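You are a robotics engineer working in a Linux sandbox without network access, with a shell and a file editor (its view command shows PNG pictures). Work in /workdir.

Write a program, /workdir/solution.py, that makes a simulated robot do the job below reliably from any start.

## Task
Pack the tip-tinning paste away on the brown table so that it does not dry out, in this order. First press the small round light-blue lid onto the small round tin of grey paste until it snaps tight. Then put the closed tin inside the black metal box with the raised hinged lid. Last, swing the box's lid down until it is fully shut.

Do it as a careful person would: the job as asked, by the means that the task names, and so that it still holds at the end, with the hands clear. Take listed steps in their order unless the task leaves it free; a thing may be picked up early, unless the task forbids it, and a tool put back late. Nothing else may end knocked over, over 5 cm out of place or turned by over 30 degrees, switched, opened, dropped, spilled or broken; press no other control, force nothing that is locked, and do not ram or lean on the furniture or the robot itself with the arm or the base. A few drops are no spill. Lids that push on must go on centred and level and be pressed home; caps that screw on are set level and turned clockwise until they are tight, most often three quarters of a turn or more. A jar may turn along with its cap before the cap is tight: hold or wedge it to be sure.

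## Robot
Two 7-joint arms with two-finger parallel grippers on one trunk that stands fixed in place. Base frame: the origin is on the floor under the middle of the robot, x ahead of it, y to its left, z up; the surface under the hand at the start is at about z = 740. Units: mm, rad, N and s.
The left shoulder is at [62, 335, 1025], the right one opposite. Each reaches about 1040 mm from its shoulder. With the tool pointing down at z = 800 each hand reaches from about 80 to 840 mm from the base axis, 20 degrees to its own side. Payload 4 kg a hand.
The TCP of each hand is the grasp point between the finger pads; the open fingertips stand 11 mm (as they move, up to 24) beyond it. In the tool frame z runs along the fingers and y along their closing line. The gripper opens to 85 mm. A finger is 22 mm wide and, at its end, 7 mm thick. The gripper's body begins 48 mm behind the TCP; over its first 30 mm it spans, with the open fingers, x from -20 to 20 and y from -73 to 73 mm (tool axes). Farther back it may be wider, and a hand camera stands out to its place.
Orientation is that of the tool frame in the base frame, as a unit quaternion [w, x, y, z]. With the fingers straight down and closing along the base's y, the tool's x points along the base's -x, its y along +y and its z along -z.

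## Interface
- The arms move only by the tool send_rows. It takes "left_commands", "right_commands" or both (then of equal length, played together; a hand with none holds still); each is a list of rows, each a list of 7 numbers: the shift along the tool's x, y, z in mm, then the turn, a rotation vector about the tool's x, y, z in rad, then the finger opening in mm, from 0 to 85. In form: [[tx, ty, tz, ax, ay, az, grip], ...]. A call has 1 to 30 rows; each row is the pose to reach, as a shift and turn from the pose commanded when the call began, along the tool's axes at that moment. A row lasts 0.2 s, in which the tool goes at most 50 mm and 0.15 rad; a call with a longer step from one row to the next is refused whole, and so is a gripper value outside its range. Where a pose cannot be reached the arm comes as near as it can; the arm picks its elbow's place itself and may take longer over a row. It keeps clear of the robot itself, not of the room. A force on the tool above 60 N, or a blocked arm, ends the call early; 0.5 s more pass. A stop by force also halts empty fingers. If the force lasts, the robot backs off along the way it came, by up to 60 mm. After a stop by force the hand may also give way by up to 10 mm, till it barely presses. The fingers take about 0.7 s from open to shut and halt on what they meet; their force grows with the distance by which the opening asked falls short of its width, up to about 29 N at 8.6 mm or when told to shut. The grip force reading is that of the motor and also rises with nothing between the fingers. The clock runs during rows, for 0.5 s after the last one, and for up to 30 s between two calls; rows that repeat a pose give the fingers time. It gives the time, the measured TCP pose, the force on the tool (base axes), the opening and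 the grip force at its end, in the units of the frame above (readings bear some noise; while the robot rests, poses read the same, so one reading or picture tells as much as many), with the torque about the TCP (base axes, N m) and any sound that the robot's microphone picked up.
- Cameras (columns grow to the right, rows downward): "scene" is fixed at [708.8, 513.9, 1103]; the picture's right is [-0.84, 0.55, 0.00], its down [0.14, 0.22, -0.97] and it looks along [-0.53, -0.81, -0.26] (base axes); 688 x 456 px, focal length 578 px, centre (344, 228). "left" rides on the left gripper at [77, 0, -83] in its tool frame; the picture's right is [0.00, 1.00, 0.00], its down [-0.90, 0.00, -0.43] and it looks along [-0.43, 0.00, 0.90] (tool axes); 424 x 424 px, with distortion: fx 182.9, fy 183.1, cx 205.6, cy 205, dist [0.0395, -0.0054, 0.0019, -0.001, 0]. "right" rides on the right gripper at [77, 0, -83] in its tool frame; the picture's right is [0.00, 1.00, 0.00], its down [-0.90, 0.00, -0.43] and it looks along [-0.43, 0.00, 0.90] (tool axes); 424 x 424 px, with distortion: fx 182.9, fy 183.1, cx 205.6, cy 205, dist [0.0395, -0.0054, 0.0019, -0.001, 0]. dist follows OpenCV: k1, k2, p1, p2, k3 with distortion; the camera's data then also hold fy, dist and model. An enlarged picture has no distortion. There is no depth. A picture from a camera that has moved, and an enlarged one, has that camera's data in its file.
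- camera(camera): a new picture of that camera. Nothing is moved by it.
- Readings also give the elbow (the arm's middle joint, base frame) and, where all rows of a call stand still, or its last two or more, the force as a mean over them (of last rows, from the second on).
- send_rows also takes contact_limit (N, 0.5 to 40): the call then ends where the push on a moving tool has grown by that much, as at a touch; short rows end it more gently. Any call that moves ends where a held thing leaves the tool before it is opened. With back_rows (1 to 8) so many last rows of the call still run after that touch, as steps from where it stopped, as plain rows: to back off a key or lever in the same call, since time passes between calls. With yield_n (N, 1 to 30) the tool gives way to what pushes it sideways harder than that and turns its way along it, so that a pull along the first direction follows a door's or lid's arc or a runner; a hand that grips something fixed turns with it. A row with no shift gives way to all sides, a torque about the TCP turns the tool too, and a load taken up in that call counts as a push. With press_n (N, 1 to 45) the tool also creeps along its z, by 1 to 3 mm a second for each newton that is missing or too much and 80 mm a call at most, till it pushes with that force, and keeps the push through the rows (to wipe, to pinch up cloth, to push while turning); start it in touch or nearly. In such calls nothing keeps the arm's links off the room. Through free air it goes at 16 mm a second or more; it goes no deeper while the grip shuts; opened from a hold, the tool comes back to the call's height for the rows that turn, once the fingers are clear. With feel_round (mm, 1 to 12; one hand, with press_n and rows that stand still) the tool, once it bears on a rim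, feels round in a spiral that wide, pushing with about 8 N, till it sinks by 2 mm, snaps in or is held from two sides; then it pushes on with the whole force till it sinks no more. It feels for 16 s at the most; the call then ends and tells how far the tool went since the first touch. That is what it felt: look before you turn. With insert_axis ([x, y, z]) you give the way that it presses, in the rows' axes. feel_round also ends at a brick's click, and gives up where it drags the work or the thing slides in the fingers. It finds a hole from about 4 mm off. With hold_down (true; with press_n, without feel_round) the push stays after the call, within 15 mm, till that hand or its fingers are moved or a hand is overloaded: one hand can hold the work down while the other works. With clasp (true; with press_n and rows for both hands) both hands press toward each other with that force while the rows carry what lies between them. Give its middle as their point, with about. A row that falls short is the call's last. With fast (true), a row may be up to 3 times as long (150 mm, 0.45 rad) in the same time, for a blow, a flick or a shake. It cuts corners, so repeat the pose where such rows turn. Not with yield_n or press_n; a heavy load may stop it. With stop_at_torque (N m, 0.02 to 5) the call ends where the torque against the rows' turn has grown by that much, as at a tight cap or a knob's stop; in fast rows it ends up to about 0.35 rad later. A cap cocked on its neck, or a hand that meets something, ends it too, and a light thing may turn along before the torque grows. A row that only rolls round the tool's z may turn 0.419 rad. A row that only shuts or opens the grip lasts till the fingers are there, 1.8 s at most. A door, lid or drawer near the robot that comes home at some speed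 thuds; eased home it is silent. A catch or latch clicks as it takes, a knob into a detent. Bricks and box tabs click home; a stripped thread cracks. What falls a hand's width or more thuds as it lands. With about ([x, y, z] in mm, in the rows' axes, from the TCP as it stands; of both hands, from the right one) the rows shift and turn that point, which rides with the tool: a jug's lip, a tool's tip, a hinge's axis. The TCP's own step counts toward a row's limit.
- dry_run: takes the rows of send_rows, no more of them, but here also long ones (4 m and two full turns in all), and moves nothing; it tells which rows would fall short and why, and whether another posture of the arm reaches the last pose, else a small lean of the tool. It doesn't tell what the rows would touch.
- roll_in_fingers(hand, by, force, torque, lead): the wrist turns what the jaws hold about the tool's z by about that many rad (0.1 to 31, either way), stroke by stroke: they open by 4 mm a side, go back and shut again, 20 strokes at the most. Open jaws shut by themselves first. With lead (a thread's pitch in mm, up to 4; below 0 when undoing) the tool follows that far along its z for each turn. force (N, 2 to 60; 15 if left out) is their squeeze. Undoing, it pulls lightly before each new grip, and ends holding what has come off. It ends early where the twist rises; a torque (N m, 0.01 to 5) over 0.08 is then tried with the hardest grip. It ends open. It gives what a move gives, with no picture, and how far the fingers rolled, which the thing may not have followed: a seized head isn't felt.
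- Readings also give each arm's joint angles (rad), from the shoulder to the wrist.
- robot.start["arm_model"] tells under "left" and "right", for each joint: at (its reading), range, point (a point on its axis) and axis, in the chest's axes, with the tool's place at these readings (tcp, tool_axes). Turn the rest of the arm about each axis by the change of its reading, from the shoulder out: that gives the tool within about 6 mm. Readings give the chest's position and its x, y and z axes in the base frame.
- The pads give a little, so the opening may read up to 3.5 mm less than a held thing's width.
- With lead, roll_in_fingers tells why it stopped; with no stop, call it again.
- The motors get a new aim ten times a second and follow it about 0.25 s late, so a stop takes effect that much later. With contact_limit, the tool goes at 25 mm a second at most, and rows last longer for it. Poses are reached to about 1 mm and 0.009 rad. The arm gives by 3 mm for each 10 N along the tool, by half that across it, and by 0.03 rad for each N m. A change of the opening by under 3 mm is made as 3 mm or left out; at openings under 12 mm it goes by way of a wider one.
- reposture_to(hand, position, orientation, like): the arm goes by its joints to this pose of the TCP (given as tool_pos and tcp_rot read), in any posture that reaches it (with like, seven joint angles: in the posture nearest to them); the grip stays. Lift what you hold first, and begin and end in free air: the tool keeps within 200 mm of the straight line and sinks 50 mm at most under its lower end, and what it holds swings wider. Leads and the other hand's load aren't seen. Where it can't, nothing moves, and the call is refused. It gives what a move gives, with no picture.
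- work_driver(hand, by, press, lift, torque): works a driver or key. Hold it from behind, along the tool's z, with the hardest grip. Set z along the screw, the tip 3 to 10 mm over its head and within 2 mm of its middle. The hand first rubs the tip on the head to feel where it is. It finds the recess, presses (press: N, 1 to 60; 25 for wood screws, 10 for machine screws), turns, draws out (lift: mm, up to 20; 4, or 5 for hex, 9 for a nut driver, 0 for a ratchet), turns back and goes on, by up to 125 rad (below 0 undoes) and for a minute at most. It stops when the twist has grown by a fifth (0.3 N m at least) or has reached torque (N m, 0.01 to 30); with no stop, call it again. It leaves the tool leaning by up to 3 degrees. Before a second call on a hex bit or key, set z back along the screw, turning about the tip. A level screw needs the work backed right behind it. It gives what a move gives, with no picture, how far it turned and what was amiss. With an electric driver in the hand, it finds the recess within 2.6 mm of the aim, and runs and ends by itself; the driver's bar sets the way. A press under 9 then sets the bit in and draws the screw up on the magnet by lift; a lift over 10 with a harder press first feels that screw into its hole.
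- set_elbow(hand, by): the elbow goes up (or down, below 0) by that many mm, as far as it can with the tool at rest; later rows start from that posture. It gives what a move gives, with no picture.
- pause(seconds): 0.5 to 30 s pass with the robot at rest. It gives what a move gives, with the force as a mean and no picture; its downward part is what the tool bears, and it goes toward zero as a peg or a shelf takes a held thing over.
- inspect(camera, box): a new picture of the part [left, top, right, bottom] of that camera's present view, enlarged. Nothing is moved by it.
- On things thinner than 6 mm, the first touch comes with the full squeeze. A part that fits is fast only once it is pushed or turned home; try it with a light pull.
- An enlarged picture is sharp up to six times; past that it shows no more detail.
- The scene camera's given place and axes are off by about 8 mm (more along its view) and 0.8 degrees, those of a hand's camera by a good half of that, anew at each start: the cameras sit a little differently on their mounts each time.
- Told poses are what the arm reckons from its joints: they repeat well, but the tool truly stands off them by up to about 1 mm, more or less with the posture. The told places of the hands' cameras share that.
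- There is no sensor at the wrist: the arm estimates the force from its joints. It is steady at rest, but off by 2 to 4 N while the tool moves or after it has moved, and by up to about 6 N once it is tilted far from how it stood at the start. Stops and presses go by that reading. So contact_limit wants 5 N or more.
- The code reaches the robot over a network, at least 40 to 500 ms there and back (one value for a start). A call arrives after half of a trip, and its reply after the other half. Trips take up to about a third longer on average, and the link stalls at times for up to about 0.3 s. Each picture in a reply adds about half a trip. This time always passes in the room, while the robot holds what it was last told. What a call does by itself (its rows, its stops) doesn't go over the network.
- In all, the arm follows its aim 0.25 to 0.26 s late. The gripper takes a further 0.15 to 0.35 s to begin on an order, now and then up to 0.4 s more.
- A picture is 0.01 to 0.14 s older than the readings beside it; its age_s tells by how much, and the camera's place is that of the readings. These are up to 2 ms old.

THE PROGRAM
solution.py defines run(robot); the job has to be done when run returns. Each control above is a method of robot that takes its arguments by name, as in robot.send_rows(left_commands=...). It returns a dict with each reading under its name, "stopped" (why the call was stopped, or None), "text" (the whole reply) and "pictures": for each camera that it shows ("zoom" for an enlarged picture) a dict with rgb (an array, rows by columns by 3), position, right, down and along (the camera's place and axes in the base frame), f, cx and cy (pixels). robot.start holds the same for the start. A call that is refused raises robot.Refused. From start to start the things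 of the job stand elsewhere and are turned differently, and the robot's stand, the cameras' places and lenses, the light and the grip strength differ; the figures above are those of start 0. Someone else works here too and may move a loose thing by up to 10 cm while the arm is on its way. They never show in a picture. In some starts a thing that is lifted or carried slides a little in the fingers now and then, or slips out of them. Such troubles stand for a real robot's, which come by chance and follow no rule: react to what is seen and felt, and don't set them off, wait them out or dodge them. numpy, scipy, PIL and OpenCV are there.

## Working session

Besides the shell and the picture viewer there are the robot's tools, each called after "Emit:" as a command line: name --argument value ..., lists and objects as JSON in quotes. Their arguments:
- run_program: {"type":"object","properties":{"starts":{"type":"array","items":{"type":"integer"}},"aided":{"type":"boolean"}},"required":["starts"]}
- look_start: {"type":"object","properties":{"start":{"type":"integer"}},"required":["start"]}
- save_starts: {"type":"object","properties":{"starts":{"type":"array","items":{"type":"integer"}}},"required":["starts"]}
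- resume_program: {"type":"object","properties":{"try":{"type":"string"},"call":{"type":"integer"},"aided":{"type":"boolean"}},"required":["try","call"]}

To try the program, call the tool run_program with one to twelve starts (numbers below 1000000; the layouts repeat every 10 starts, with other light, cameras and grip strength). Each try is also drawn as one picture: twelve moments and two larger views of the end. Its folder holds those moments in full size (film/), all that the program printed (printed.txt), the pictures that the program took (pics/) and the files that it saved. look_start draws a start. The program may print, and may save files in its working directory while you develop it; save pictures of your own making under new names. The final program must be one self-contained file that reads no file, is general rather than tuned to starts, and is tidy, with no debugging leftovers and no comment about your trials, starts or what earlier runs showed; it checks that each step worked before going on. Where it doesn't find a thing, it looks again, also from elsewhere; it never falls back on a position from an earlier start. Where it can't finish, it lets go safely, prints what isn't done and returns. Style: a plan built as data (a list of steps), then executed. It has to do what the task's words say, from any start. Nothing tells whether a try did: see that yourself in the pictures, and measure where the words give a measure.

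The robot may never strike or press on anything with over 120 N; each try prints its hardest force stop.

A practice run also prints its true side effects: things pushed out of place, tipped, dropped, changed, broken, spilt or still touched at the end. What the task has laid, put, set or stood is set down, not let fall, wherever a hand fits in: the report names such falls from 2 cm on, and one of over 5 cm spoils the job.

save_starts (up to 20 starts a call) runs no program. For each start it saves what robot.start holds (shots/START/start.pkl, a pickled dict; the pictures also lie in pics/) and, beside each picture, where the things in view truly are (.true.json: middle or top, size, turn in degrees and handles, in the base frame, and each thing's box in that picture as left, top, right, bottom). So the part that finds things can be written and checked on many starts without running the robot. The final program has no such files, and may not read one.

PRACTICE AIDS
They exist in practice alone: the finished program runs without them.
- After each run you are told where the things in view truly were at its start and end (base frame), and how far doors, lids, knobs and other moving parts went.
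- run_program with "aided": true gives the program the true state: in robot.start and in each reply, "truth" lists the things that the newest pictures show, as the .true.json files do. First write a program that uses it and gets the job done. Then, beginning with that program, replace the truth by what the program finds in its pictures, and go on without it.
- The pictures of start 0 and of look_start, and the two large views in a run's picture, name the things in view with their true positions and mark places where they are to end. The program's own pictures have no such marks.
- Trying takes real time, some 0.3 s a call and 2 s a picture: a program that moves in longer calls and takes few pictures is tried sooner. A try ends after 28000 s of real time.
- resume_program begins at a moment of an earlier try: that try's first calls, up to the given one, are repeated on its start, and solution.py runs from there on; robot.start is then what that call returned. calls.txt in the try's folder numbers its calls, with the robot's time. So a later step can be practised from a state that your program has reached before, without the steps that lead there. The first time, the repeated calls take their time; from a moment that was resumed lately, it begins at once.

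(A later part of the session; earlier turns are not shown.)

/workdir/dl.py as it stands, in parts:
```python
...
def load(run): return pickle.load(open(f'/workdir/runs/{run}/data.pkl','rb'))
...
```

```bash
cd /workdir && cat src/b_geom.py src/z_log.py; cut -c1-220 runs/018_start123/log.txt | head -80
```

```text
# ---------------------------------------------------------------- the box and the room for the hand

class Box(namedtuple("Box", "x y facing flap table")):
    """The box: its middle, the direction from its hinge to its front, and the angle of its lid (the flap)."""

    @property
    def middle(self):
        return np.array([self.x, self.y, self.table])

    @property
    def front(self):
        return heading(self.facing)

    @property
    def side(self):
        return heading(self.facing + np.pi / 2)

    @property
    def hinge(self):
        return self.middle - self.front * BOX_DEPTH / 2 + UP * BOX_HEIGHT

    def body_block(self):
        """A block is (middle, axes as rows, half sizes)."""
        half = np.array([BOX_DEPTH, BOX_WIDTH, BOX_HEIGHT]) / 2
        return self.middle + UP * half[2], np.array([self.front, self.side, UP]), half

    def flap_block(self, extra=0.0):
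        along = self.front * np.cos(self.flap) + UP * np.sin(self.flap)
        outward = UP * np.cos(self.flap) - self.front * np.sin(self.flap)
        half = np.array([FLAP_LENGTH + extra, FLAP_WIDTH, FLAP_THICKNESS]) / 2
        return self.hinge + along * (half[0] - 1) + outward * half[2], np.array([along, self.side, outward]), half

    def obstacles(self):
        middle, axes, half = self.body_block()
        blocks = [self.flap_block(extra=6.0)]
        for axis in (0, 1):
            wall = half.copy()
            wall[axis] = 1.0
            blocks += [(middle + sign * (half[axis] - 1) * axes[axis], axes, wall) for sign in (-1, 1)]
        return blocks

    def contains(self, point):
        offset = point - self.middle
        return abs(offset @ self.front) < BOX_DEPTH / 2 and abs(offset @ self.side) < BOX_WIDTH / 2


def box_shift(old, new):
    """How far the farthest part of the box has moved, roughly."""
    return apart(old.middle, new.middle) + 60 * abs(wrap(new.facing - old.facing)) + 20 * abs(new.flap - old.flap)


def hand_spheres(opening, holding=False, lean=0.0):
    """The hand as spheres (x, y, z, radius) in the frame of the upright tool."""
    tip, gap = fingertip(opening), opening / 2
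    spheres = [(0, 0, -65, 30), (0, 0, -110, 42), (0, 0, -150, 48), (82, 0, -103, 24), (55, 0, -115, 12)]
    for s in (-1, 1):
        spheres += [(x, s * (gap + 4), tip - 5, 5.5) for x in (-6, 6)]
        spheres += [(x, s * (gap + 7), tip - up, 8) for x in (-4, 4) for up in (16, 26, 36)]
        spheres += [(x, s * (gap + out), tip - 47, 10) for x in (-10, 10) for out in (10, 21)]
        low, high = np.array([0, s * (gap + 12), tip - 50]), np.array([0, s * (49 + 0.11 * opening), -68])
        spheres += [(*(low + (high - low) * k), 19) for k in (0.3, 0.65, 1)]
        spheres += [(0, s * 30, -80, 24), (-40, s * 8, -98, 20), (-40, s * 8, -115, 20), (62, s * 25, -151, 26)]
    spheres = np.array(spheres, float)
    spheres[:, :3] = spheres[:, :3] @ leaning(lean).T
    return np.vstack([spheres, [(x, y, tip - 2, 4) for x, y, _ in 14 * circle(8)]]) if holding else spheres


def distance_to(blocks, points):
    nearest = np.full(points.shape[:-1], np.inf)
    for middle, axes, half in blocks:
        outside = np.maximum(np.abs((points - middle) @ axes.T) - half, 0)
        nearest = np.minimum(nearest, np.linalg.norm(outside, axis=-1))
    return nearest


def placed(poses, points):
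    """Points of the tool frame in the base frame, for each of many poses."""
    poses = np.asarray(poses, float)[..., None, :]
    c, s = np.cos(poses[..., 3]), np.sin(poses[..., 3])
    x, y, z = points[:, 0], points[:, 1], points[:, 2]
    return np.stack([poses[..., 0] + c * x + s * y, poses[..., 1] + s * x - c * y, poses[..., 2] - z], axis=-1)


def clearance(poses, spheres, blocks):
    return (distance_to(blocks, placed(poses, spheres)) - spheres[:, 3]).min(axis=-1)


def wrist_angle(hand, poses):
    """The yaw counted from the direction in which the arm stretches."""
    offset = poses[..., :2] - SHOULDER[hand][:2]
    return poses[..., 3] - np.arctan2(offset[..., 1], offset[..., 0])


def strain(hand, places):
    """How awkward a place is for an arm; above 1 it is out of reach."""
    places = np.asarray(places, float)
    offset = places[..., :2] - SHOULDER[hand][:2]
    distance = np.linalg.norm(offset, axis=-1)
    nearest = np.interp(places[..., 2], *zip(*NEAR_REACH.items()))
    across = np.arctan2(-offset[..., 1] * np.sign(SHOULDER[hand][1]), offset[..., 0])
    return np.maximum.reduce([distance / FAR_REACH, nearest / distance, across / np.radians(72)])


def in_reach(places):
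    """Whether one arm or the other reaches the places, or nearly."""
    return np.minimum(*(strain(hand, places) for hand in HANDS)) < 1.05


def in_range(hand, poses):
    return (strain(hand, poses) <= 1) & (np.abs(wrist_angle(hand, poses)) <= WRIST_RANGE)


def as_upright(poses, lean):
    """The poses of an upright hand whose wrist is over the same place as that of the leaning hand."""
    yaw, zero = poses[..., 3], np.zeros(poses.shape[:-1])
    return poses + WRIST_TO_TCP * np.sin(lean) * np.stack([np.cos(yaw), np.sin(yaw), zero, zero], axis=-1)


# Options for a move, each a set of poses, with the hand's shape, the obstacles and the hand's lean.
Ways = namedtuple("Ways", "options spheres blocks lean", defaults=(hand_spheres(SHUT), (), 0.0))


def room_for(hand, ways):
    """For each option the least gap between the hand and the obstacles."""
    reached = in_range(hand, as_upright(ways.options, ways.lean))
    return np.where(reached, clearance(ways.options, ways.spheres, ways.blocks), -np.inf).min(axis=1)


def span(start, end, step, turn_step):
    """Evenly spaced poses after the start, up to the end."""
    change = np.asarray(end, float) - start
    count = int(np.ceil(max(np.linalg.norm(change[:3]) / step, abs(change[3]) / turn_step, 1)))
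    return start + change * (np.arange(1, count + 1) / count)[:, None]


def along(start, waypoints, step):
    """Evenly spaced poses after the start, through all waypoints."""
    return np.concatenate([span(a, b, step, 0.13) for a, b in zip([start, *waypoints], waypoints)])


def low_route(hand, start, end, spheres, blocks, near_edge):
    """Waypoints from one pose to another of the same height that go round the obstacles, or None."""
    margin = min(18.0, clearance(np.array([start, end]), spheres, blocks).min() - 1)

    def free(poses):
        return in_range(hand, poses) & (clearance(poses, spheres, blocks) >= margin)

    def straight(a, b):
        return free(span(a, b, 5, 0.05)[:-1]).all()

    if straight(start, end):
        return [end]
    axes = np.arange(250, 760, 20.0), np.arange(-560, 570, 20.0), np.radians(np.arange(-240, 241, 15.0))
    x, y, yaw = np.meshgrid(*axes, indexing="ij")
    nodes = np.stack([x, y, np.full(x.shape, end[2]), yaw], axis=-1).reshape(-1, 4)
    usable = in_range(hand, nodes)
    usable[usable] = clearance(nodes[usable], spheres, blocks) >= max(margin, 12)
    index = np.arange(len(nodes)).reshape(x.shape)
    pairs = [(index[:-1], index[1:]), (index[:, :-1], index[:, 1:]), (index[..., :-1], index[..., 1:]),
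             (index[:-1, :-1], index[1:, 1:]), (index[:-1, 1:], index[1:, :-1])]
    links = np.concatenate([np.column_stack([a.ravel(), b.ravel()]) for a, b in pairs])
    links = links[usable[links].all(axis=1)]
    scale = np.array([1, 1, 0, 40.0])
    for k, pose in enumerate((start, end)):
        nearest = np.argsort(np.where(usable, np.linalg.norm((nodes - pose) * scale, axis=1), np.inf))[:40]
        reached = [(len(nodes) + k, n) for n in nearest if straight(pose, nodes[n])]
        links = np.vstack([links, np.array(reached, int).reshape(-1, 2)])
    nodes = np.vstack([nodes, start, end])
    a, b = nodes[links[:, 0]], nodes[links[:, 1]]
    cost = np.linalg.norm((a - b) * scale, axis=1) * (1 + np.maximum(near_edge - a[:, 0], 0) / 25) + 1e-3
    graph = coo_matrix((cost, links.T), shape=(len(nodes),) * 2)
    length, before = dijkstra(graph, directed=False, indices=len(nodes) - 1, return_predecessors=True)
    chain = [len(nodes) - 2]
    if not np.isfinite(length[chain[0]]):
        return None
    while before[chain[-1]] >= 0:
        chain.append(before[chain[-1]])
    route, at = [], 0
    while at < len(chain) - 1:
        at = next((k for k in range(len(chain) - 1, at + 1, -1) if straight(nodes[chain[at]], nodes[chain[k]])), at + 1)
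        route.append(nodes[chain[at]])
    return route


import traceback as _tb, time as _time
_LOG = open('log.txt', 'w')
def _log(*a): print(*a, file=_LOG, flush=True)
def _f(v):
    if isinstance(v, Sighting): return f'S({_f(v.top)} r{v.ring.radius} seen {v.seen:.2f} tilt {np.degrees(np.arccos(min(v.normal[2],1))):.1f})'
    if isinstance(v, Box): return f'Box({v.x:.1f},{v.y:.1f},{np.degrees(v.facing):.1f},{np.degrees(v.flap):.1f})'
    if isinstance(v, np.ndarray): return str(np.round(v, 2).tolist()) if v.size < 9 else f'<{v.shape} {np.round(v.reshape(-1,v.shape[-1])[0],2).tolist()}>'
    if isinstance(v, (tuple, list)): return '(' + ', '.join(_f(x) for x in v) + ')'
    if isinstance(v, float): return f'{v:.3f}'
    return str(v)
_send = Arm.send
def _s(self, steps, **o):
    r = _send(self, steps, **o); p = self.pose
    _log(f"  {self.hand[0]} t={self.readings['t']} n={len(steps)} {o or ''} p={_f(p[:3])} yaw={np.degrees(p[3]):.0f} Fz={self.read('ft_force')[2]} w={self.read('gripper_width')} g={self.read('grasp_force')} J={np.round(self.read('joint angles'),2).tolist()} E={np.round(self.read('elbow')).astype(int).tolist()} {self.sounds.strip()} {'touch' if r and 'as was asked' in r else (r or '')[:200]}")
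    return r
Arm.send = _s
def _wrap(owner, name, extra=None):
    fn = getattr(owner, name) if owner else globals()[name]
    def w(*a, **k):
        try: r = fn(*a, **k)
        except Trouble as e: _log(f'{name} TROUBLE {e}'); raise
        _log(f'{name} -> {_f(r)}', extra(*a) if extra else ''); return r
    setattr(owner, name, w) if owner else globals().__setitem__(name, w)
_wrap(None, 'identify', lambda v, g: _f(g))
_wrap(HandCamera, 'sight', lambda c, n, *a: n); _wrap(HandCamera, 'check_mount', lambda c, *a: _f(c.mount_error))
_wrap(Job, 'watch_hold', lambda j: f'hang {j.hang:.1f}'); _wrap(Job, 'locate_box', lambda j, *a: f'{_f(j.box)} doubt {j.box_doubt:.1f} merits {sorted(np.round(_M,2).tolist())[::-1][:5]} {_M.clear() or ""}')
_M = []; _fit = fit_box
def fit_box(*a):
    r = _fit(*a); _M.append(r.merit); return r
_choose = Job.choose
def _c(self, ways, *a):
    r = _choose(self, ways, *a); _log('choose', _f(r[0]), 'lean', ways.lean, 'room', _f(clearance(r, ways.spheres, ways.blocks).min())); return r
Job.choose = _c
def _step(fn):
    def w(job):
        _log('==', fn.__name__)
        try: fn(job)
        except Exception as e: _log('!!', fn.__name__, repr(e), [f.name for f in _tb.extract_tb(e.__traceback__) if f.name not in ('w','_c')][1:]); raise
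    return w
PLAN = [(g, [_step(s) for s in steps]) for g, steps in PLAN]
== find_lid_and_tin
locate_box -> True Box(508.9,17.6,98.7,101.9) doubt 5.9 merits [1.23, 1.2, 1.2, 1.19, 0.25] 
identify -> (tin, S([414.66, 93.71, 750.43] r15.1 seen 1.00 tilt 0.0)) [414.0, 92.0, 748.0]
identify -> (lid, S([482.06, 145.09, 747.07] r13.5 seen 1.00 tilt 0.0)) [480.0, 142.0, 748.0]
== make_room_at_tin
== pick_up_lid
  r t=11.3 n=20  p=[392.9, -255.8, 1110.9] yaw=33 Fz=1.3 w=85.1 g=0.0 J=[0.09, 0.07, -0.13, 1.58, 0.0, 1.49, 0.35] E=[89, -333, 1445]  
  r t=15.9 n=19  p=[330.0, -419.9, 1100.4] yaw=-109 Fz=0.1 w=85.1 g=0.1 J=[-0.2, -0.07, 0.11, 1.75, 0.01, 1.46, -1.59] E=[30, -329, 1444]  
choose [482.34, 145.75, 760.97, -2.18] lean 0.0 room 31.939
  l t=20.3 n=14  p=[482.9, 146.5, 932.9] yaw=-125 Fz=-0.4 w=85.1 g=0.0 J=[2.84, -0.73, 1.99, 1.65, 0.7, 1.24, 1.18] E=[328, 400, 1342]  
  l t=22.6 n=1  p=[482.3, 145.5, 931.7] yaw=-125 Fz=-0.5 w=50.4 g=0.1 J=[2.84, -0.73, 1.99, 1.66, 0.7, 1.24, 1.18] E=[328, 399, 1342]  
sight -> S([473.68, 142.29, 748.75] r13.5 seen 1.00 tilt 0.0) lid
  l t=25.3 n=7  p=[482.4, 145.3, 931.4] yaw=-73 Fz=-0.1 w=50.4 g=0.1 J=[2.93, -0.62, 2.22, 1.66, 0.54, 1.14, 0.42] E=[298, 365, 1370]  
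sight -> S([480.37, 140.35, 748.42] r13.5 seen 1.00 tilt 0.0) lid
  l t=27.9 n=7  p=[482.6, 145.0, 931.7] yaw=-22 Fz=-1.3 w=50.4 g=0.2 J=[2.94, -0.61, 2.24, 1.66, 0.52, 1.13, -0.46] E=[295, 362, 1373]  
sight -> S([485.96, 144.36, 748.44] r13.5 seen 1.00 tilt 0.0) lid
check_mount -> [479.03, 148.18, 746.0] [-0.9, 5.4, 5.57, -0.0, -0.0, -0.0]
sight -> S([478.99, 148.06, 746.21] r13.5 seen 1.00 tilt 0.0) lid
locate_box -> True Box(512.6,18.6,98.6,101.2) doubt 2.0 merits [0.9, 0.88, 0.85, 0.85, 0.85] 
choose [478.99, 148.06, 760.97, -2.36] lean 0.0 room 30.405
  l t=34.8 n=16  p=[478.7, 147.6, 931.4] yaw=-135 Fz=0.1 w=50.4 g=0.1 J=[2.76, -0.88, 1.74, 1.68, 0.88, 1.37, 1.18] E=[362, 436, 1298]  
  l t=40.6 n=13 {'contact_limit': 10} p=[478.6, 147.9, 804.4] yaw=-135 Fz=1.3 w=50.4 g=0.0 J=[2.83, -1.05, 1.93, 1.83, 1.11, 1.13, 1.04] E=[408, 428, 1240]  
locate_box -> True Box(517.5,18.2,98.4,102.1) doubt 2.0 merits [0.52, 0.52, 0.46, 0.45, 0.43] 
sight -> S([479.88, 148.45, 746.36] r13.5 seen 1.00 tilt 0.0) lid
choose [479.88, 148.45, 760.97, -2.36] lean 0.0 room 31.715
  l t=45.4 n=5 {'contact_limit': 10} p=[479.9, 148.9, 774.5] yaw=-135 Fz=1.6 w=50.4 g=0.0 J=[2.84, -1.1, 1.97, 1.84, 1.17, 1.09, 1.01] E=[419, 426, 1222]  
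  l t=48.3 n=14 {'contact_limit': 6} p=[479.5, 148.3, 760.4] yaw=-135 Fz=2.3 w=50.4 g=0.3 J=[2.85, -1.12, 1.99, 1.85, 1.2, 1.08, 1.0] E=[425, 424, 1213]  touch
  l t=49.3 n=1  p=[480.5, 149.4, 764.5] yaw=-135 Fz=-2.6 w=50.4 g=0.0 J=[2.85, -1.11, 1.99, 1.85, 1.2, 1.08, 0.99] E=[423, 423, 1217]  
sight -> S([479.99, 148.62, 746.5] r13.5 seen 1.00 tilt 0.0) lid
  l t=51.3 n=1  p=[480.3, 149.2, 765.3] yaw=-135 Fz=0.8 w=34.0 g=23.3 J=[2.86, -1.11, 1.99, 1.84, 1.19, 1.09, 0.99] E=[423, 421, 1217]  
watch_hold -> ([0.55, -0.9, 18.89], 0.006) hang 25.9
== bring_lid_to_tin
choose [398.67, 128.46, 786.73, -1.13] lean 0.0 room 32.442
  l t=53.7 n=5  p=[455.3, 143.1, 787.5] yaw=-114 Fz=-1.0 w=34.0 g=22.6 J=[2.87, -1.02, 2.0, 1.9, 1.11, 1.05, 0.61] E=[406, 411, 1250]  
watch_hold -> ([0.8, -0.8, 18.86], 0.010) hang 25.9
locate_box -> True Box(519.7,17.6,98.4,101.7) doubt 2.0 merits [0.59, 0.58, 0.58, 0.57, 0.55] 
  l t=58.0 n=4  p=[423.8, 135.4, 787.2] yaw=-86 Fz=-1.1 w=34.0 g=22.2 J=[2.93, -0.92, 2.1, 1.99, 1.05, 0.92, 0.08] E=[387, 385, 1284]  
watch_hold -> ([1.42, 0.06, 18.66], 0.011) hang 25.9
locate_box -> True Box(520.2,22.3,99.0,101.3) doubt 2.0 merits [0.64, 0.64, 0.64, 0.63, 0.62] 
  l t=62.2 n=4  p=[399.1, 128.5, 787.7] yaw=-65 Fz=-1.1 w=34.0 g=22.9 J=[3.0, -0.85, 2.18, 2.04, 1.0, 0.82, -0.29] E=[371, 359, 1308]  
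watch_hold -> ([0.74, -0.75, 18.84], 0.013) hang 25.9
locate_box -> True Box(520.5,23.8,98.7,101.2) doubt 2.0 merits [0.64, 0.64, 0.63, 0.63, 0.61] 
sight -> S([413.07, 96.92, 750.63] r15.1 seen 1.00 tilt 0.0) tin
== seat_lid
watch_hold -> ([0.76, -0.76, 18.92], 0.014) hang 25.9
sight -> S([413.07, 96.94, 750.62] r15.1 seen 1.00 tilt 0.0) tin
  l t=67.5 n=3  p=[411.6, 98.0, 787.1] yaw=-65 Fz=-0.9 w=34.0 g=22.8 J=[3.06, -0.89, 2.18, 1.95, 0.98, 0.87, -0.3] E=[383, 339, 1295]  
  l t=68.6 n=1 {'contact_limit': 10} p=[411.9, 97.6, 778.4] yaw=-65 Fz=0.8 w=34.0 g=22.9 J=[3.06, -0.92, 2.17, 1.96, 1.02, 0.88, -0.33] E=[391, 341, 1285]  
  l t=71.5 n=10 {'contact_limit': 6} p=[412.3, 97.3, 773.1] yaw=-65 Fz=1.1 w=34.0 g=22.4 J=[3.06, -0.93, 2.16, 1.96, 1.05, 0.88, -0.35] E=[395, 341, 1279]  touch
== snap_lid
  l t=73.4 n=6 {'press_n': 12} p=[412.6, 97.1, 772.9] yaw=-65 Fz=11.8 w=34.0 g=22.3 J=[3.06, -0.93, 2.16, 1.96, 1.05, 0.88, -0.35] E=[395, 341, 1279]  
  l t=75.5 n=6 {'press_n': 17} p=[412.7, 97.0, 772.8] yaw=-65 Fz=18.5 w=34.0 g=22.9 J=[3.06, -0.93, 2.16, 1.96, 1.05, 0.88, -0.35] E=[395, 341, 1279]  
  l t=77.5 n=6 {'press_n': 22} p=[412.4, 97.0, 771.8] yaw=-65 Fz=21.3 w=34.0 g=22.6 J=[3.06, -0.95, 2.15, 1.96, 1.07, 0.89, -0.36] E=[398, 343, 1276] snap 
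  l t=79.4 n=6 {'press_n': 4} p=[412.1, 97.2, 771.8] yaw=-65 Fz=5.8 w=34.0 g=23.3 J=[3.06, -0.95, 2.15, 1.96, 1.06, 0.89, -0.36] E=[398, 344, 1275] snap 
  l t=81.3 n=1  p=[411.9, 97.4, 771.8] yaw=-65 Fz=1.0 w=46.1 g=0.0 J=[3.06, -0.95, 2.15, 1.96, 1.06, 0.89, -0.36] E=[398, 344, 1275] snap 
  l t=82.7 n=3  p=[411.7, 97.9, 803.4] yaw=-65 Fz=-1.7 w=46.1 g=0.1 J=[3.01, -0.9, 2.08, 1.95, 1.0, 0.94, -0.32] E=[384, 356, 1292] snap 
== level_lid
sight -> S([412.45, 97.04, 753.69] r13.5 seen 1.00 tilt 0.0) lid
  l t=84.8 n=4  p=[411.1, 98.9, 931.3] yaw=-65 Fz=-1.2 w=46.1 g=0.0 J=[2.9, -0.72, 1.85, 1.8, 0.74, 1.21, -0.13] E=[326, 383, 1347] snap 
== find_closed_tin
locate_box -> True Box(516.0,22.9,98.3,102.0) doubt 2.0 merits [0.78, 0.77, 0.76, 0.76, 0.73] 
identify -> (lid, S([411.88, 95.96, 753.44] r13.5 seen 1.00 tilt 0.0)) [412.0, 94.0, 747.43]
== pick_up_tin
choose [515.97, 22.88, 767.17, 1.13] lean 0.0 room 8.987
choose [411.74, 96.27, 760.4, -0.35] lean 0.0 room 30.680
  l t=90.2 n=8  p=[411.9, 95.9, 930.5] yaw=-20 Fz=-1.3 w=46.1 g=0.2 J=[2.98, -0.6, 2.06, 1.79, 0.58, 1.12, -0.77] E=[292, 354, 1375] snap 
  l t=91.4 n=1  p=[411.5, 95.8, 930.3] yaw=-20 Fz=-0.8 w=50.0 g=0.1 J=[2.98, -0.6, 2.06, 1.79, 0.58, 1.11, -0.77] E=[292, 354, 1375] snap 
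sight -> S([411.78, 96.01, 753.38] r13.5 seen 1.00 tilt 0.0) lid
locate_box -> True Box(514.9,23.1,98.3,102.6) doubt 1.9 merits [0.82, 0.81, 0.81, 0.81, 0.8] 
choose [411.78, 96.01, 760.4, -0.44] lean 0.0 room 32.694
  l t=94.9 n=1  p=[411.5, 95.6, 930.5] yaw=-25 Fz=-1.3 w=50.0 g=0.0 J=[2.96, -0.61, 2.04, 1.79, 0.6, 1.12, -0.7] E=[296, 357, 1372] snap 
  l t=100.8 n=13 {'contact_limit': 10} p=[411.4, 95.4, 803.7] yaw=-25 Fz=0.8 w=50.0 g=0.0 J=[3.06, -0.85, 2.16, 1.94, 0.93, 0.89, -0.96] E=[372, 340, 1307] snap 
locate_box -> True Box(513.5,25.0,98.5,102.1) doubt 1.9 merits [0.74, 0.74, 0.74, 0.73, 0.73] 
sight -> S([411.83, 96.99, 753.74] r13.5 seen 1.00 tilt 0.0) lid
choose [411.83, 96.99, 760.4, -0.44] lean 0.0 room 31.275
  l t=105.4 n=5 {'contact_limit': 10} p=[411.8, 96.9, 774.4] yaw=-25 Fz=0.8 w=50.0 g=0.0 J=[3.06, -0.93, 2.16, 1.96, 1.05, 0.88, -1.05] E=[395, 343, 1280] snap 
  l t=108.2 n=15 {'contact_limit': 6} p=[411.7, 96.6, 760.5] yaw=-25 Fz=1.2 w=50.0 g=0.1 J=[3.06, -0.98, 2.15, 1.96, 1.11, 0.89, -1.1] E=[406, 345, 1264] snap touch
  l t=109.2 n=1  p=[412.1, 97.9, 765.1] yaw=-25 Fz=-1.0 w=50.0 g=0.0 J=[3.06, -0.97, 2.14, 1.96, 1.11, 0.9, -1.1] E=[404, 344, 1268] snap 
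sight -> S([412.04, 97.52, 753.75] r13.5 seen 1.00 tilt 0.0) lid
  l t=111.1 n=1  p=[411.9, 97.6, 764.9] yaw=-25 Fz=-0.9 w=35.3 g=22.3 J=[3.06, -0.97, 2.14, 1.96, 1.11, 0.9, -1.1] E=[404, 344, 1268]  
```

```bash
cd /workdir && cat exp/mock.py; cat ja.py
```

```text
"""Kinematic mock with perfect (but occlusion-aware) perception, for planning dead ends."""
import os, sys, glob, pickle, io, contextlib, collections
os.environ['OMP_NUM_THREADS']='1'; os.environ['OPENBLAS_NUM_THREADS']='1'
os.chdir('/workdir')
for f in sorted(glob.glob('src/[a-i]_*.py')): exec(compile(open(f).read(), f, 'exec'))
START = pickle.load(open('shots/0/start.pkl','rb'))
for p in START['pictures'].values(): p['rgb'] = np.zeros((p['rgb'].shape[0], p['rgb'].shape[1], 1), np.uint8)
class _V(View):
    pass
W = None
def hits(blocks, eye, pts):
    hit = np.zeros(len(pts), bool)
    for m, a, h in blocks:
        o, r = (eye - m) @ a.T, (pts - eye) @ a.T + 1e-9
        meet, sp = -o / r, h / np.abs(r)
        lo, hi = (meet - sp).max(-1), (meet + sp).min(-1)
        hit |= (lo < hi) & (lo < 0.995) & (hi > 0)
    return hit
class World:
    class Refused(Exception): pass
    def __init__(s, seed, wild):
        s.rng = r = np.random.default_rng(seed); s.seed = seed
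        s.origin = np.array([r.choice([430,480,530]), r.choice([50,100,150]), 740.])
        while True:
            s.box = Box(*(s.origin[:2] + [r.uniform(-110,115), r.uniform(-460,150)]), r.uniform(-np.pi,np.pi) if wild else np.radians(r.uniform(35,210)), np.radians(100), 740.)
            s.at = {'lid': s.origin.copy(), 'tin': s.origin + [r.uniform(-150,60), r.uniform(-330,170), 0]}
            if s.legal(): break
        s.first = (s.box, {k: v.copy() for k, v in s.at.items()})
        s.closed = s.latched = False; s.held = None; s.min_gap = (99, ''); s.events = []; s.calls = 0; s.path = 0; s.bad = []
        s.start = dict(START); s.st = {}
        for h in HANDS:
            p, a = tool_frame(START, h); wr = START[f'{h}_joint angles'][6] * (-1 if h == 'left' else 1)
            yaw = np.arctan2(a[1,0], a[0,0]); yaw += 2*np.pi*np.round((wr - wrist_angle(h, np.append(p, yaw)))/(2*np.pi))
            s.st[h] = dict(p=p, a=a, yaw=yaw, w=85., g=0.)
        s.move_at = r.integers(2, 45) if r.random() < 0.5 else -1
        s.slips = sorted(r.uniform(0, 600, r.integers(1, 3))) if r.random() < 0.3 else []
    def legal(s, gap=38):
        ok = all(distance_to([s.box.body_block()], p + UP*5) > gap and distance_to([s.box.flap_block()], p + UP*100) > 12 for k, p in s.at.items() if not (k=='tin' and getattr(s,'closed',0)))
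        return ok and (getattr(s,'closed',0) or apart(*s.at.values()) > 60) and all(-185 < p[0]-s.origin[0] < 130 for p in s.at.values()) and -125 < s.box.x-s.origin[0] < 130
    def top(s, name):
        return s.at[name] + UP * (TIN_HEIGHT if name == 'tin' else CLOSED_HEIGHT if s.closed else LID_HEIGHT)
    def someone(s):
        for _ in range(50):
            k = s.rng.choice(['box','lid','tin']); d = heading(s.rng.uniform(0, 7)) * s.rng.uniform(30, 100)
            old = s.box, {k: v.copy() for k, v in s.at.items()}
            if s.held or s.box.contains(s.at['lid']) or (k == 'tin' and s.closed) or s.box.flap < 1.7: 
                if k != 'box' or s.box.contains(s.at['lid']) or s.box.flap < 1.7: continue
            if k == 'box': s.box = s.box._replace(x=s.box.x+d[0], y=s.box.y+d[1])
            elif any(np.linalg.norm(t['p'] - s.at[k]) < 120 for t in s.st.values()) or apart(*s.at.values()) < 30 and not s.closed: continue
            else: s.at[k] = s.at[k] + d
            if s.legal(28) and min(s.gap(h) for h in HANDS) > 40: s.events.append(f'moved {k}'); return
            s.box, s.at = old
    def blocks(s): return [s.box.flap_block()] + s.box.obstacles()[1:]
    def spheres(s, h):
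        t = s.st[h]; own = hand_spheres(t['w'], holding=bool(s.held and s.held[0]==h and t['a'][2,2] < -0.99))
        return t['p'] + own[:, :3] @ t['a'].T, own[:, 3]
    def gap(s, h):
        c, r = s.spheres(h); return (distance_to(s.blocks(), c) - r).min()
    def ground(s, p): return 740 + (BOX_FLOOR if s.box.contains(p) else 0)
    def send_rows(s, contact_limit=None, press_n=None, **kw):
        (key, rows), = kw.items(); h = key.split('_')[0]; t = s.st[h]; s.calls += 1
        if s.calls > 1500: raise RuntimeError('endless')
        if s.calls == s.move_at: s.someone()
        p0, a0, stopped, heard = t['p'], t['a'], None, ''
        assert 1 <= len(rows) <= 30
        for row in rows:
            goal, ga = p0 + a0 @ row[:3], a0 @ Rotation.from_rotvec(row[3:6]).as_matrix()
            turn = Rotation.from_matrix(t['a'].T @ ga).as_rotvec()
            if np.linalg.norm(goal - t['p']) > 50 or np.linalg.norm(turn) > 0.15: raise s.Refused('step too long')
            n = int(np.linalg.norm(goal - t['p']) / 8) + 1; pa, aa = t['p'], t['a']
            for k in range(1, n + 1):
                p, a = pa + (goal - pa) * k / n, aa @ Rotation.from_rotvec(turn * k / n).as_matrix()
                lean = np.arccos(min(1, -a[2,2])); tip = p + a[:,2] * fingertip(t['w'])
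                low = s.ground(tip) + fingertip(t['w']) * np.cos(lean) + 11 * np.sin(lean)
                mine = s.held and s.held[0] == h
                if mine:
                    under = s.ground(p)
                    if s.held[1] == 'lid' and not s.closed and apart(p, s.at['tin']) < 2: under += TIN_HEIGHT - 2
                    low = max(low, under + s.held[2][2]) if lean < 0.1 else low
                if t['w'] < 5 and s.box.contains(tip) and s.box.flap < 0.3: low = 740 + BOX_HEIGHT + FLAP_THICKNESS + 24.1
                if p[2] < low - 0.01:
                    if not contact_limit and p[2] < low - 1: s.bad.append('rammed down')
                    p = np.append(p[:2], low); stopped = 'touch' if contact_limit else None
                if mine: s.path += np.linalg.norm(p - t['p'])
                t['yaw'] += wrap(np.arctan2(a[1,0], a[0,0]) - t['yaw']); t['p'], t['a'] = p, a
                if mine:
                    s.at[s.held[1]] = p - s.held[2] * (lean > 0.1, lean > 0.1, 1)
                    if s.slips and s.path > s.slips[0] and abs(distance_to(s.box.obstacles()[1:], np.append(p[:2], 760))) > 19 and (s.closed or apart(p, s.at['tin']) > 36):
                        s.slips.pop(0); s.events.append('slip'); s.at[s.held[1]][2] = s.ground(p); s.held = None; t['w'], t['g'] = 20., 0.; stopped = 'the held thing left the tool'
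                if t['w'] < 5:
                    rel = tip - s.box.hinge; ang = np.arctan2(rel[2], rel @ s.box.front + 11)
                    if np.hypot(rel[2], rel @ s.box.front) < 100 and abs(rel @ s.box.side) < 60 and -0.3 < s.box.flap - ang < 0.25: s.box = s.box._replace(flap=max(min(ang, s.box.flap), 0.06))
                    if s.box.flap < 0.3: s.box = s.box._replace(flap=0.06)
                elif p[2] < 1000:
                    s.min_gap = min(s.min_gap, (s.gap(h), STEP[0]))
                    for o in ('lid', 'tin'):
                        if not (s.held and s.held[1] == o) and not (s.closed and o == 'tin'):
                            c, r = s.spheres(h); d = np.hypot(np.maximum(apart(c, s.at[o]) - 17, 0), np.maximum(c[:,2] - s.top(o)[2], 0)) - r
                            if d.min() < -2.5 and apart(tip, s.at[o]) > 22 and lean < 0.1: s.bad.append(f'knocked {o} in {STEP[0]}')
                pose = np.append(p - a[:,2] * 310 - UP * 310, t['yaw'])
                if strain(h, pose) > 1.03: s.bad.append(f'strain {STEP[0]}')
                if abs(wrist_angle(h, pose)) > np.radians(168) and s.calls > 4: s.bad.append(f'wrist {STEP[0]}')
                if stopped: break
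            if stopped: break
            if row[6] == GRIP and not s.held and t['w'] > 36:
                tip = t['p'] + t['a'][:,2] * 15
                name = next((o for o in ('lid','tin') if apart(tip, s.at[o]) < 8 and tip[2] < s.top(o)[2] + 12 and not (s.closed and o == 'tin')), None)
                if name: s.held = (h, name, t['p'] - s.at[name]); t['w'], t['g'] = 35., 37.
                else: t['w'], t['g'] = GRIP, 0.
            elif row[6] != GRIP:
                if s.held and s.held[0] == h:
                    o = s.held[1]; g = s.ground(s.at[o])
                    if s.at[o][2] > g + 12: s.bad.append('dropped')
                    s.at[o][2] = g; s.held = None
                t['w'], t['g'] = row[6], 0.
        if press_n and press_n > 15 and s.held and not s.closed and apart(*s.at.values()) < 2:
            s.closed, heard = True, 'snap'; s.held = (h, 'lid', t['p'] - s.at['tin']); s.at['lid'] = s.at['tin'].copy()
        if press_n and t['w'] < 5 and s.box.flap < 0.1: s.latched, heard = True, 'click'
        out = dict(stopped=stopped, heard=heard)
        for hh, t in s.st.items():
            x, y, z, w = Rotation.from_matrix(t['a']).as_quat()
            out.update({f'{hh}_tool_pos': t['p'].copy(), f'{hh}_tcp_rot': [w,x,y,z], f'{hh}_gripper_width': t['w'], f'{hh}_grasp_force': t['g'],
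                        f'{hh}_joint angles': [0]*6 + [wrist_angle(hh, np.append(t['p'], t['yaw'])) * (-1 if hh == 'left' else 1)]})
        return out
    def seen(s, view, name):
        if (s.closed and name == 'tin') or (s.held and s.held[1] == name): return 0
        pts = s.top(name) + 14 * circle(24); eye = view.position
        ok = view.shows(view.project(pts), 3) & ~hits(s.blocks(), eye, pts) & ((pts - eye) @ view.axes[2] > 0)
        for h in HANDS:
            c, r = s.spheres(h); d = pts - eye; L = np.linalg.norm(d, axis=1); d /= L[:, None]
            u = (c - eye) @ d.T; miss = np.sqrt(np.maximum(np.sum((c - eye)**2, 1)[:, None] - u**2, 0))
            far = np.linalg.norm(c - eye, axis=1) > r + 30
            ok &= ~((miss < 0.8 * r[:, None]) & (u > 0) & (u < L) & far[:, None]).any(0)
        return ok.mean()
STEP = ['']
def _sight(cam, name, guess, reach=12.0):
    v = cam.present_view(); reach = reach if cam.checked else 24
    if W.seen(v, name) >= (0.8 if name == 'lid' else 0.7) and np.abs(W.top(name) - guess)[:2].max() < reach: return Sighting(W.top(name), UP, None, 1, v)
HandCamera.sight = _sight
HandCamera.zoom = lambda cam, *a: cam.present_view()
def _mount(cam, ss, h): cam.checked = True; return ss[-1].top
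HandCamera.check_mount = _mount
Job.look = lambda job: {a.camera: a.camera.present_view() for a in job.arms.values()}
def _box(job, views, any_flap=False): job.box = W.box; return True
Job.locate_box = _box
def _round(job, views, names):
    found = set()
    for n in names:
        for cam, v in views.items():
            if W.seen(v, n) >= 0.8 and np.linalg.norm(W.top(n) - v.position) < 620: job.tops[n] = W.top(n); found.add(n)
    return found
Job.locate_round_things = _round
def _hold(job): job.check_hold(); return np.array([0, 0, job.hang - job.thickness]), 0.0
Job.watch_hold = _hold
def sight_lid(v, *a): return Sighting(W.top('lid'), UP, None, 1, v) if W.seen(v, 'lid') > 0.8 and W.box.contains(W.at['lid']) else None
def glints_inside(*a): return False
def _named(fn):
    def w(job): STEP[0] = fn.__name__; fn(job)
    return w
PLAN = [(g, [_named(f) for f in fs]) for g, fs in PLAN]
_note = Job.note_setback
def _n(job, t): W.events.append(f'{STEP[0]}: {str(t)[:40]}'); _note(job, t)
Job.note_setback = _n
_draw = Job.draw_out
def _d(job, n): W.events.append('draw ' + n); _draw(job, n)
Job.draw_out = _d
def trial(arg):
    global W
    W = World(*arg)
    try:
        with contextlib.redirect_stdout(io.StringIO()): run(W)
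    except Exception as e:
        import traceback; W.bad.append('CRASH ' + repr(e) + str([f.name for f in traceback.extract_tb(e.__traceback__)][2:]))
    ok = W.closed and W.latched and W.box.contains(W.at['lid']) and not W.held
    b, at = W.first
    rel = {k: (round((p - b.middle) @ b.front), round((p - b.middle) @ b.side)) for k, p in at.items()}
    return dict(seed=arg[0], ok=ok, gap=W.min_gap, bad=sorted(set(W.bad)), events=W.events, calls=W.calls, box=(round(b.x), round(b.y), round(np.degrees(b.facing))), at={k: p[:2].round().tolist() for k, p in at.items()}, rel=rel)
if __name__ == '__main__':
    from multiprocessing import Pool
    a, b, wild = map(int, sys.argv[1:4])
    R = Pool(os.cpu_count()).map(trial, [(k, wild) for k in range(a, b)], 1)
    pickle.dump(R, open('/tmp/mock.pkl', 'wb'))
    print('ok', sum(r['ok'] for r in R), 'of', len(R), 'clean', sum(r['ok'] and not r['bad'] and r['gap'][0] > -3.5 for r in R))
    print(collections.Counter(e for r in R for e in set(r['events'])).most_common())
    print(collections.Counter(e for r in R for e in r['bad']).most_common())
    for r in [r for r in R if not r['ok'] or r['bad'] or r['gap'][0] < -3.5][:int(sys.argv[4]) if len(sys.argv) > 4 else 15]:
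        print(r['seed'], r['ok'], round(r['gap'][0],1), r['gap'][1], r['bad'], r['box'], r['at'], r['rel'], list(collections.Counter(r['events']).items()))
import sys,glob,re,numpy as np
for d in sorted(sum((glob.glob('runs/'+a+'*') for a in sys.argv[1:]),[])):
    for h in 'lr':
        R=[(eval(m[1]),eval(m[2])) for l in open(d+'/log.txt') if l.startswith('  '+h) for m in [re.search(r'J=(\[.*?\]) E=(\[.*?\])',l)] if m]
        if len(R)<8: continue
        J=np.array([r[0] for r in R]);E=np.array([r[1] for r in R])
        print(d[5:],h,' '.join(f'j{k+1}[{J[:,k].min():.1f},{J[:,k].max():.1f}]' for k in (0,1,2,4,5,6)),'Ez',E[:,2].min(),'Ey',E[:,1].min(),E[:,1].max())
```

Emit:
save_starts --starts '[123,136,137,139]'

```text
shots/123: start.pkl, pics/000_scene.true.json, pics/000_right.true.json, pics/000_left.true.json
shots/136: start.pkl, pics/000_scene.true.json, pics/000_right.true.json, pics/000_left.true.json
shots/137: start.pkl, pics/000_scene.true.json, pics/000_right.true.json, pics/000_left.true.json
shots/139: start.pkl, pics/000_scene.true.json, pics/000_right.true.json, pics/000_left.true.json
```

```bash
cd /workdir && python3 -c "
import pickle,glob,numpy as np,pprint
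s=pickle.load(open('shots/0/start.pkl','rb'))
pprint.pprint(s['arm_model'],width=200)
print([k for k in s])
"; cut -c1-220 runs/018_start123/log.txt | sed -n 80,150p
```

```text
{'left': {'at': [0.32446, 0.41486, -0.37315, 1.37794, 0.1501, 1.37567, 2.44468],
          'axis': [[0.0, 0.0, -1.0], [0.3188, 0.9478, 0.0], [0.3821, -0.1285, 0.9152], [0.6131, 0.7762, -0.147], [0.7519, -0.6304, -0.1929], [0.6425, 0.7663, -0.0003], [0.0006, -0.0008, -1.0]],
          'point': [[60.0, 330.0, -128.4], [61.7, 335.1, 0.0], [144.1, 314.1, 192.5], [220.6, 282.1, 386.0], [373.4, 145.8, 346.7], [452.9, 78.8, 326.3], [452.9, 78.6, 158.8]],
          'range': [[-3.05433, 3.05433], [-2.19911, 2.19911], [-3.05433, 3.05433], [0.03491, 2.53073], [-3.05433, 3.05433], [-2.04204, 2.04204], [-3.05433, 3.05433]],
          'slides': [False, False, False, False, False, False, False],
          'tcp': [453.0, 78.4, 16.8],
          'tool_axes': [[-1.0, 0.0009, -0.0006], [0.0009, 1.0, -0.0008], [0.0006, -0.0008, -1.0]]},
 'right': {'at': [-0.83043, 0.54524, -1.50273, 1.44426, 0.54664, 1.64218, 2.52532],
           'axis': [[0.0, 0.0, 1.0], [0.7382, 0.6746, 0.0], [-0.3499, 0.3828, -0.855], [-0.5252, 0.6756, 0.5174], [-0.8137, -0.5768, -0.0729], [-0.5782, 0.8159, -0.0012], [-0.0019, 0.0001, 1.0]],
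           'point': [[60.0, -330.0, -128.4], [56.0, -333.6, 0.0], [124.9, -418.5, 179.9], [195.2, -494.7, 363.1], [361.4, -370.2, 381.5], [447.5, -308.9, 389.3], [447.7, -308.8, 221.8]],
           'range': [[-3.05433, 3.05433], [-2.19911, 2.19911], [-3.05433, 3.05433], [0.03491, 2.53073], [-3.05433, 3.05433], [-2.04204, 2.04204], [-3.05433, 3.05433]],
           'slides': [False, False, False, False, False, False, False],
           'tcp': [448.0, -308.8, 79.8],
           'tool_axes': [[-1.0, -0.0004, -0.0019], [-0.0004, 1.0, -0.0001], [0.0019, -0.0001, -1.0]]}}
['stopped', 'text', 't', 'left_tool_pos', 'left_tcp_rot', 'left_ft_force', 'left_moment', 'left_gripper_width', 'left_grasp_force', 'left_joint angles', 'left_elbow', 'right_tool_pos', 'right_tcp_rot', 'right_ft_force', 'right_moment', 'right_gripper_width', 'right_grasp_force', 'right_joint angles', 'right_elbow', 'chest position', 'chest axes', 'pictures', 'arm_model']
  l t=111.1 n=1  p=[411.9, 97.6, 764.9] yaw=-25 Fz=-0.9 w=35.3 g=22.3 J=[3.06, -0.97, 2.14, 1.96, 1.11, 0.9, -1.1] E=[404, 344, 1268]  
watch_hold -> ([0.07, -0.51, 11.35], 0.013) hang 25.4
== set_tin_into_box
choose [513.52, 24.96, 767.27, 1.13] lean 0.0 room 8.984
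  l t=113.6 n=6  p=[427.7, 86.5, 812.7] yaw=-11 Fz=-0.7 w=35.3 g=23.2 J=[3.04, -0.9, 2.09, 1.87, 0.95, 0.98, -1.19] E=[385, 347, 1292]  
watch_hold -> ([0.17, -0.83, 11.0], 0.015) hang 25.4
locate_box -> True Box(513.3,25.2,98.6,101.7) doubt 1.9 merits [0.76, 0.76, 0.76, 0.76, 0.76] 
  l t=117.7 n=4  p=[459.0, 63.8, 812.9] yaw=17 Fz=-0.8 w=35.3 g=22.9 J=[3.06, -1.0, 2.01, 1.73, 1.01, 1.12, -1.68] E=[411, 344, 1256]  
watch_hold -> ([-0.34, -0.99, 11.55], 0.015) hang 25.4
locate_box -> True Box(512.1,22.1,98.0,103.1) doubt 1.9 merits [0.63, 0.63, 0.61, 0.6, 0.6] 
  l t=122.0 n=4  p=[489.7, 41.5, 813.0] yaw=44 Fz=-0.2 w=35.3 g=22.8 J=[3.06, -1.22, 1.76, 1.59, 1.22, 1.39, -2.21] E=[453, 349, 1175]  
watch_hold -> ([-0.18, -0.88, 11.77], 0.011) hang 25.4
locate_box -> True Box(511.5,20.5,97.9,102.5) doubt 1.9 merits [0.62, 0.62, 0.62, 0.61, 0.61] 
  l t=125.7 n=3  p=[498.9, 38.2, 812.5] yaw=51 Fz=0.4 w=35.3 g=22.5 J=[3.06, -1.29, 1.68, 1.56, 1.28, 1.46, -2.34] E=[462, 350, 1149]  
  l t=126.7 n=2  p=[501.3, 37.2, 813.5] yaw=53 Fz=-0.6 w=35.3 g=22.9 J=[3.06, -1.32, 1.64, 1.55, 1.32, 1.51, -2.38] E=[466, 351, 1135]  
!! set_tin_into_box Trouble("the left hand doesn't reach [514.  25. 813.]") ['carry', 'go']
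choose [411.83, 96.99, 764.9, -0.52] lean 0.0 room 31.334
  l t=128.4 n=4  p=[478.4, 51.9, 812.3] yaw=33 Fz=-0.2 w=35.3 g=23.0 J=[3.02, -1.33, 1.61, 1.65, 1.33, 1.52, -2.09] E=[465, 366, 1132]  
watch_hold -> ([-0.27, -0.42, 11.12], 0.014) hang 25.4
locate_box -> True Box(511.7,20.7,98.2,103.0) doubt 1.9 merits [0.53, 0.53, 0.52, 0.52, 0.52] 
  l t=132.5 n=4  p=[449.5, 72.1, 812.7] yaw=5 Fz=-0.1 w=35.3 g=22.1 J=[2.97, -1.35, 1.55, 1.79, 1.35, 1.54, -1.7] E=[465, 387, 1124]  
watch_hold -> ([-0.36, -0.63, 11.12], 0.014) hang 25.4
locate_box -> True Box(513.2,24.3,97.7,103.8) doubt 1.9 merits [0.64, 0.64, 0.62, 0.61, 0.61] 
  l t=136.7 n=4  p=[419.7, 91.9, 812.5] yaw=-23 Fz=-0.6 w=35.3 g=22.7 J=[2.93, -1.37, 1.5, 1.91, 1.36, 1.57, -1.31] E=[465, 404, 1115]  
watch_hold -> ([-0.12, -0.22, 11.59], 0.015) hang 25.4
locate_box -> True Box(513.4,24.6,98.1,102.0) doubt 1.9 merits [0.73, 0.73, 0.72, 0.72, 0.72] 
  l t=140.4 n=1  p=[411.8, 96.4, 812.3] yaw=-30 Fz=-0.6 w=35.3 g=22.8 J=[2.93, -1.37, 1.48, 1.94, 1.36, 1.58, -1.22] E=[464, 407, 1114]  
watch_hold -> ([-0.15, -1.08, 11.51], 0.012) hang 25.4
locate_box -> True Box(513.5,24.7,98.1,102.3) doubt 1.9 merits [0.71, 0.71, 0.7, 0.7, 0.67] 
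  l t=145.4 n=4 {'contact_limit': 10} p=[411.8, 96.4, 775.9] yaw=-30 Fz=1.4 w=35.3 g=22.6 J=[2.93, -1.44, 1.54, 1.96, 1.44, 1.55, -1.23] E=[469, 406, 1087]  
  l t=147.9 n=11 {'contact_limit': 6} p=[411.5, 96.4, 764.5] yaw=-30 Fz=1.2 w=35.3 g=22.3 J=[2.93, -1.45, 1.56, 1.97, 1.46, 1.53, -1.24] E=[470, 405, 1080]  touch
  l t=149.5 n=1  p=[411.6, 96.3, 764.5] yaw=-30 Fz=0.8 w=46.1 g=0.0 J=[2.93, -1.45, 1.56, 1.97, 1.46, 1.53, -1.24] E=[470, 405, 1080]  
  l t=151.5 n=5  p=[412.9, 96.2, 932.1] yaw=-30 Fz=-1.2 w=46.1 g=0.1 J=[2.91, -1.14, 1.36, 1.78, 1.1, 1.67, -1.1] E=[432, 409, 1205]  
== find_closed_tin
locate_box -> True Box(514.0,23.9,98.1,102.5) doubt 1.9 merits [0.86, 0.85, 0.83, 0.83, 0.62] 
identify -> (lid, S([411.43, 95.2, 753.47] r13.5 seen 1.00 tilt 0.0)) [412.0, 96.0, 747.53]
== pick_up_tin
choose [513.97, 23.87, 767.27, 1.13] lean 0.0 room 9.087
choose [411.13, 95.36, 760.5, -0.44] lean 0.0 room 32.783
  l t=155.5 n=2  p=[412.0, 95.3, 931.2] yaw=-25 Fz=0.0 w=46.1 g=0.0 J=[2.91, -1.13, 1.38, 1.78, 1.09, 1.65, -1.18] E=[429, 407, 1211]  
  l t=157.0 n=1  p=[412.0, 95.2, 931.5] yaw=-25 Fz=0.0 w=50.0 g=0.2 J=[2.91, -1.13, 1.38, 1.78, 1.09, 1.65, -1.18] E=[429, 407, 1211]  
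sight -> S([411.43, 95.33, 753.48] r13.5 seen 1.00 tilt 0.0) lid
locate_box -> True Box(514.1,23.7,98.3,102.0) doubt 1.9 merits [0.89, 0.89, 0.89, 0.87, 0.77] 
choose [411.43, 95.33, 760.5, -0.44] lean 0.0 room 32.474
  l t=160.5 n=1  p=[412.0, 95.2, 931.5] yaw=-25 Fz=-0.1 w=50.0 g=0.1 J=[2.91, -1.13, 1.38, 1.78, 1.09, 1.65, -1.18] E=[429, 407, 1211]  
  l t=166.4 n=13 {'contact_limit': 10} p=[411.9, 95.1, 804.8] yaw=-25 Fz=1.0 w=50.0 g=0.2 J=[2.93, -1.31, 1.57, 1.94, 1.33, 1.48, -1.27] E=[459, 405, 1137]  
locate_box -> True Box(513.3,25.5,98.5,101.9) doubt 1.9 merits [0.74, 0.74, 0.73, 0.73, 0.73] 
sight -> S([411.86, 96.3, 753.96] r13.5 seen 1.00 tilt 0.0) lid
choose [411.86, 96.3, 760.5, -0.44] lean 0.0 room 31.201
  l t=171.0 n=5 {'contact_limit': 10} p=[411.4, 96.4, 774.4] yaw=-25 Fz=2.1 w=50.0 g=0.1 J=[2.93, -1.37, 1.62, 1.97, 1.4, 1.45, -1.3] E=[464, 406, 1115]  
  l t=173.9 n=14 {'contact_limit': 6} p=[411.9, 96.2, 760.6] yaw=-25 Fz=1.7 w=50.0 g=0.1 J=[2.93, -1.39, 1.64, 1.97, 1.44, 1.43, -1.31] E=[466, 405, 1106]  touch
  l t=175.0 n=1  p=[412.0, 96.1, 764.9] yaw=-25 Fz=-0.5 w=50.0 g=0.3 J=[2.93, -1.38, 1.64, 1.96, 1.42, 1.44, -1.3] E=[466, 403, 1110]  
sight -> S([412.09, 96.56, 753.65] r13.5 seen 1.00 tilt 0.0) lid
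  l t=177.0 n=1  p=[412.0, 96.3, 764.8] yaw=-25 Fz=-0.1 w=34.7 g=22.8 J=[2.93, -1.38, 1.64, 1.96, 1.42, 1.44, -1.3] E=[466, 403, 1110]  
watch_hold -> ([-0.2, -0.29, 11.27], 0.008) hang 25.2
== set_tin_into_box
choose [513.32, 25.47, 767.37, 1.13] lean 0.0 room 8.983
  l t=179.6 n=6  p=[426.6, 85.8, 812.9] yaw=-11 Fz=-0.1 w=34.7 g=22.0 J=[2.94, -1.29, 1.59, 1.88, 1.31, 1.47, -1.47] E=[457, 397, 1148]  
watch_hold -> ([0.3, -0.91, 11.33], 0.009) hang 25.2
locate_box -> True Box(512.9,25.4,98.7,102.3) doubt 1.9 merits [0.74, 0.74, 0.74, 0.74, 0.74] 
  l t=183.7 n=4  p=[458.9, 63.1, 812.7] yaw=16 Fz=-0.3 w=34.7 g=22.6 J=[3.0, -1.27, 1.65, 1.74, 1.29, 1.44, -1.85] E=[458, 376, 1155]  
watch_hold -> ([-0.19, -0.77, 11.31], 0.009) hang 25.2
locate_box -> True Box(511.8,22.0,98.2,102.8) doubt 1.9 merits [0.65, 0.64, 0.64, 0.64, 0.61] 
  l t=187.9 n=4  p=[490.1, 42.6, 812.3] yaw=44 Fz=-0.4 w=34.7 g=22.4 J=[3.05, -1.25, 1.73, 1.59, 1.24, 1.41, -2.22] E=[456, 352, 1165]  
watch_hold -> ([-0.09, -0.96, 11.17], 0.004) hang 25.2
locate_box -> True Box(511.5,20.0,98.3,102.9) doubt 1.9 merits [0.64, 0.63, 0.63, 0.63, 0.62] 
  l t=191.6 n=3  p=[499.5, 38.0, 813.2] yaw=52 Fz=-0.7 w=34.7 g=23.2 J=[3.06, -1.34, 1.61, 1.55, 1.34, 1.53, -2.37] E=[468, 352, 1128]  
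  l t=192.6 n=2  p=[501.2, 38.3, 813.5] yaw=53 Fz=-1.4 w=34.7 g=22.4 J=[3.06, -1.31, 1.65, 1.55, 1.31, 1.5, -2.37] E=[465, 351, 1138]  
!! set_tin_into_box Trouble("the left hand doesn't reach [513.  25. 813.]") ['carry', 'go']
choose [411.86, 96.3, 764.8, -0.52] lean 0.0 room 31.336
  l t=194.5 n=4  p=[478.5, 53.4, 812.0] yaw=32 Fz=0.0 w=34.7 g=23.1 J=[3.02, -1.35, 1.58, 1.65, 1.35, 1.55, -2.09] E=[468, 366, 1123]  
```

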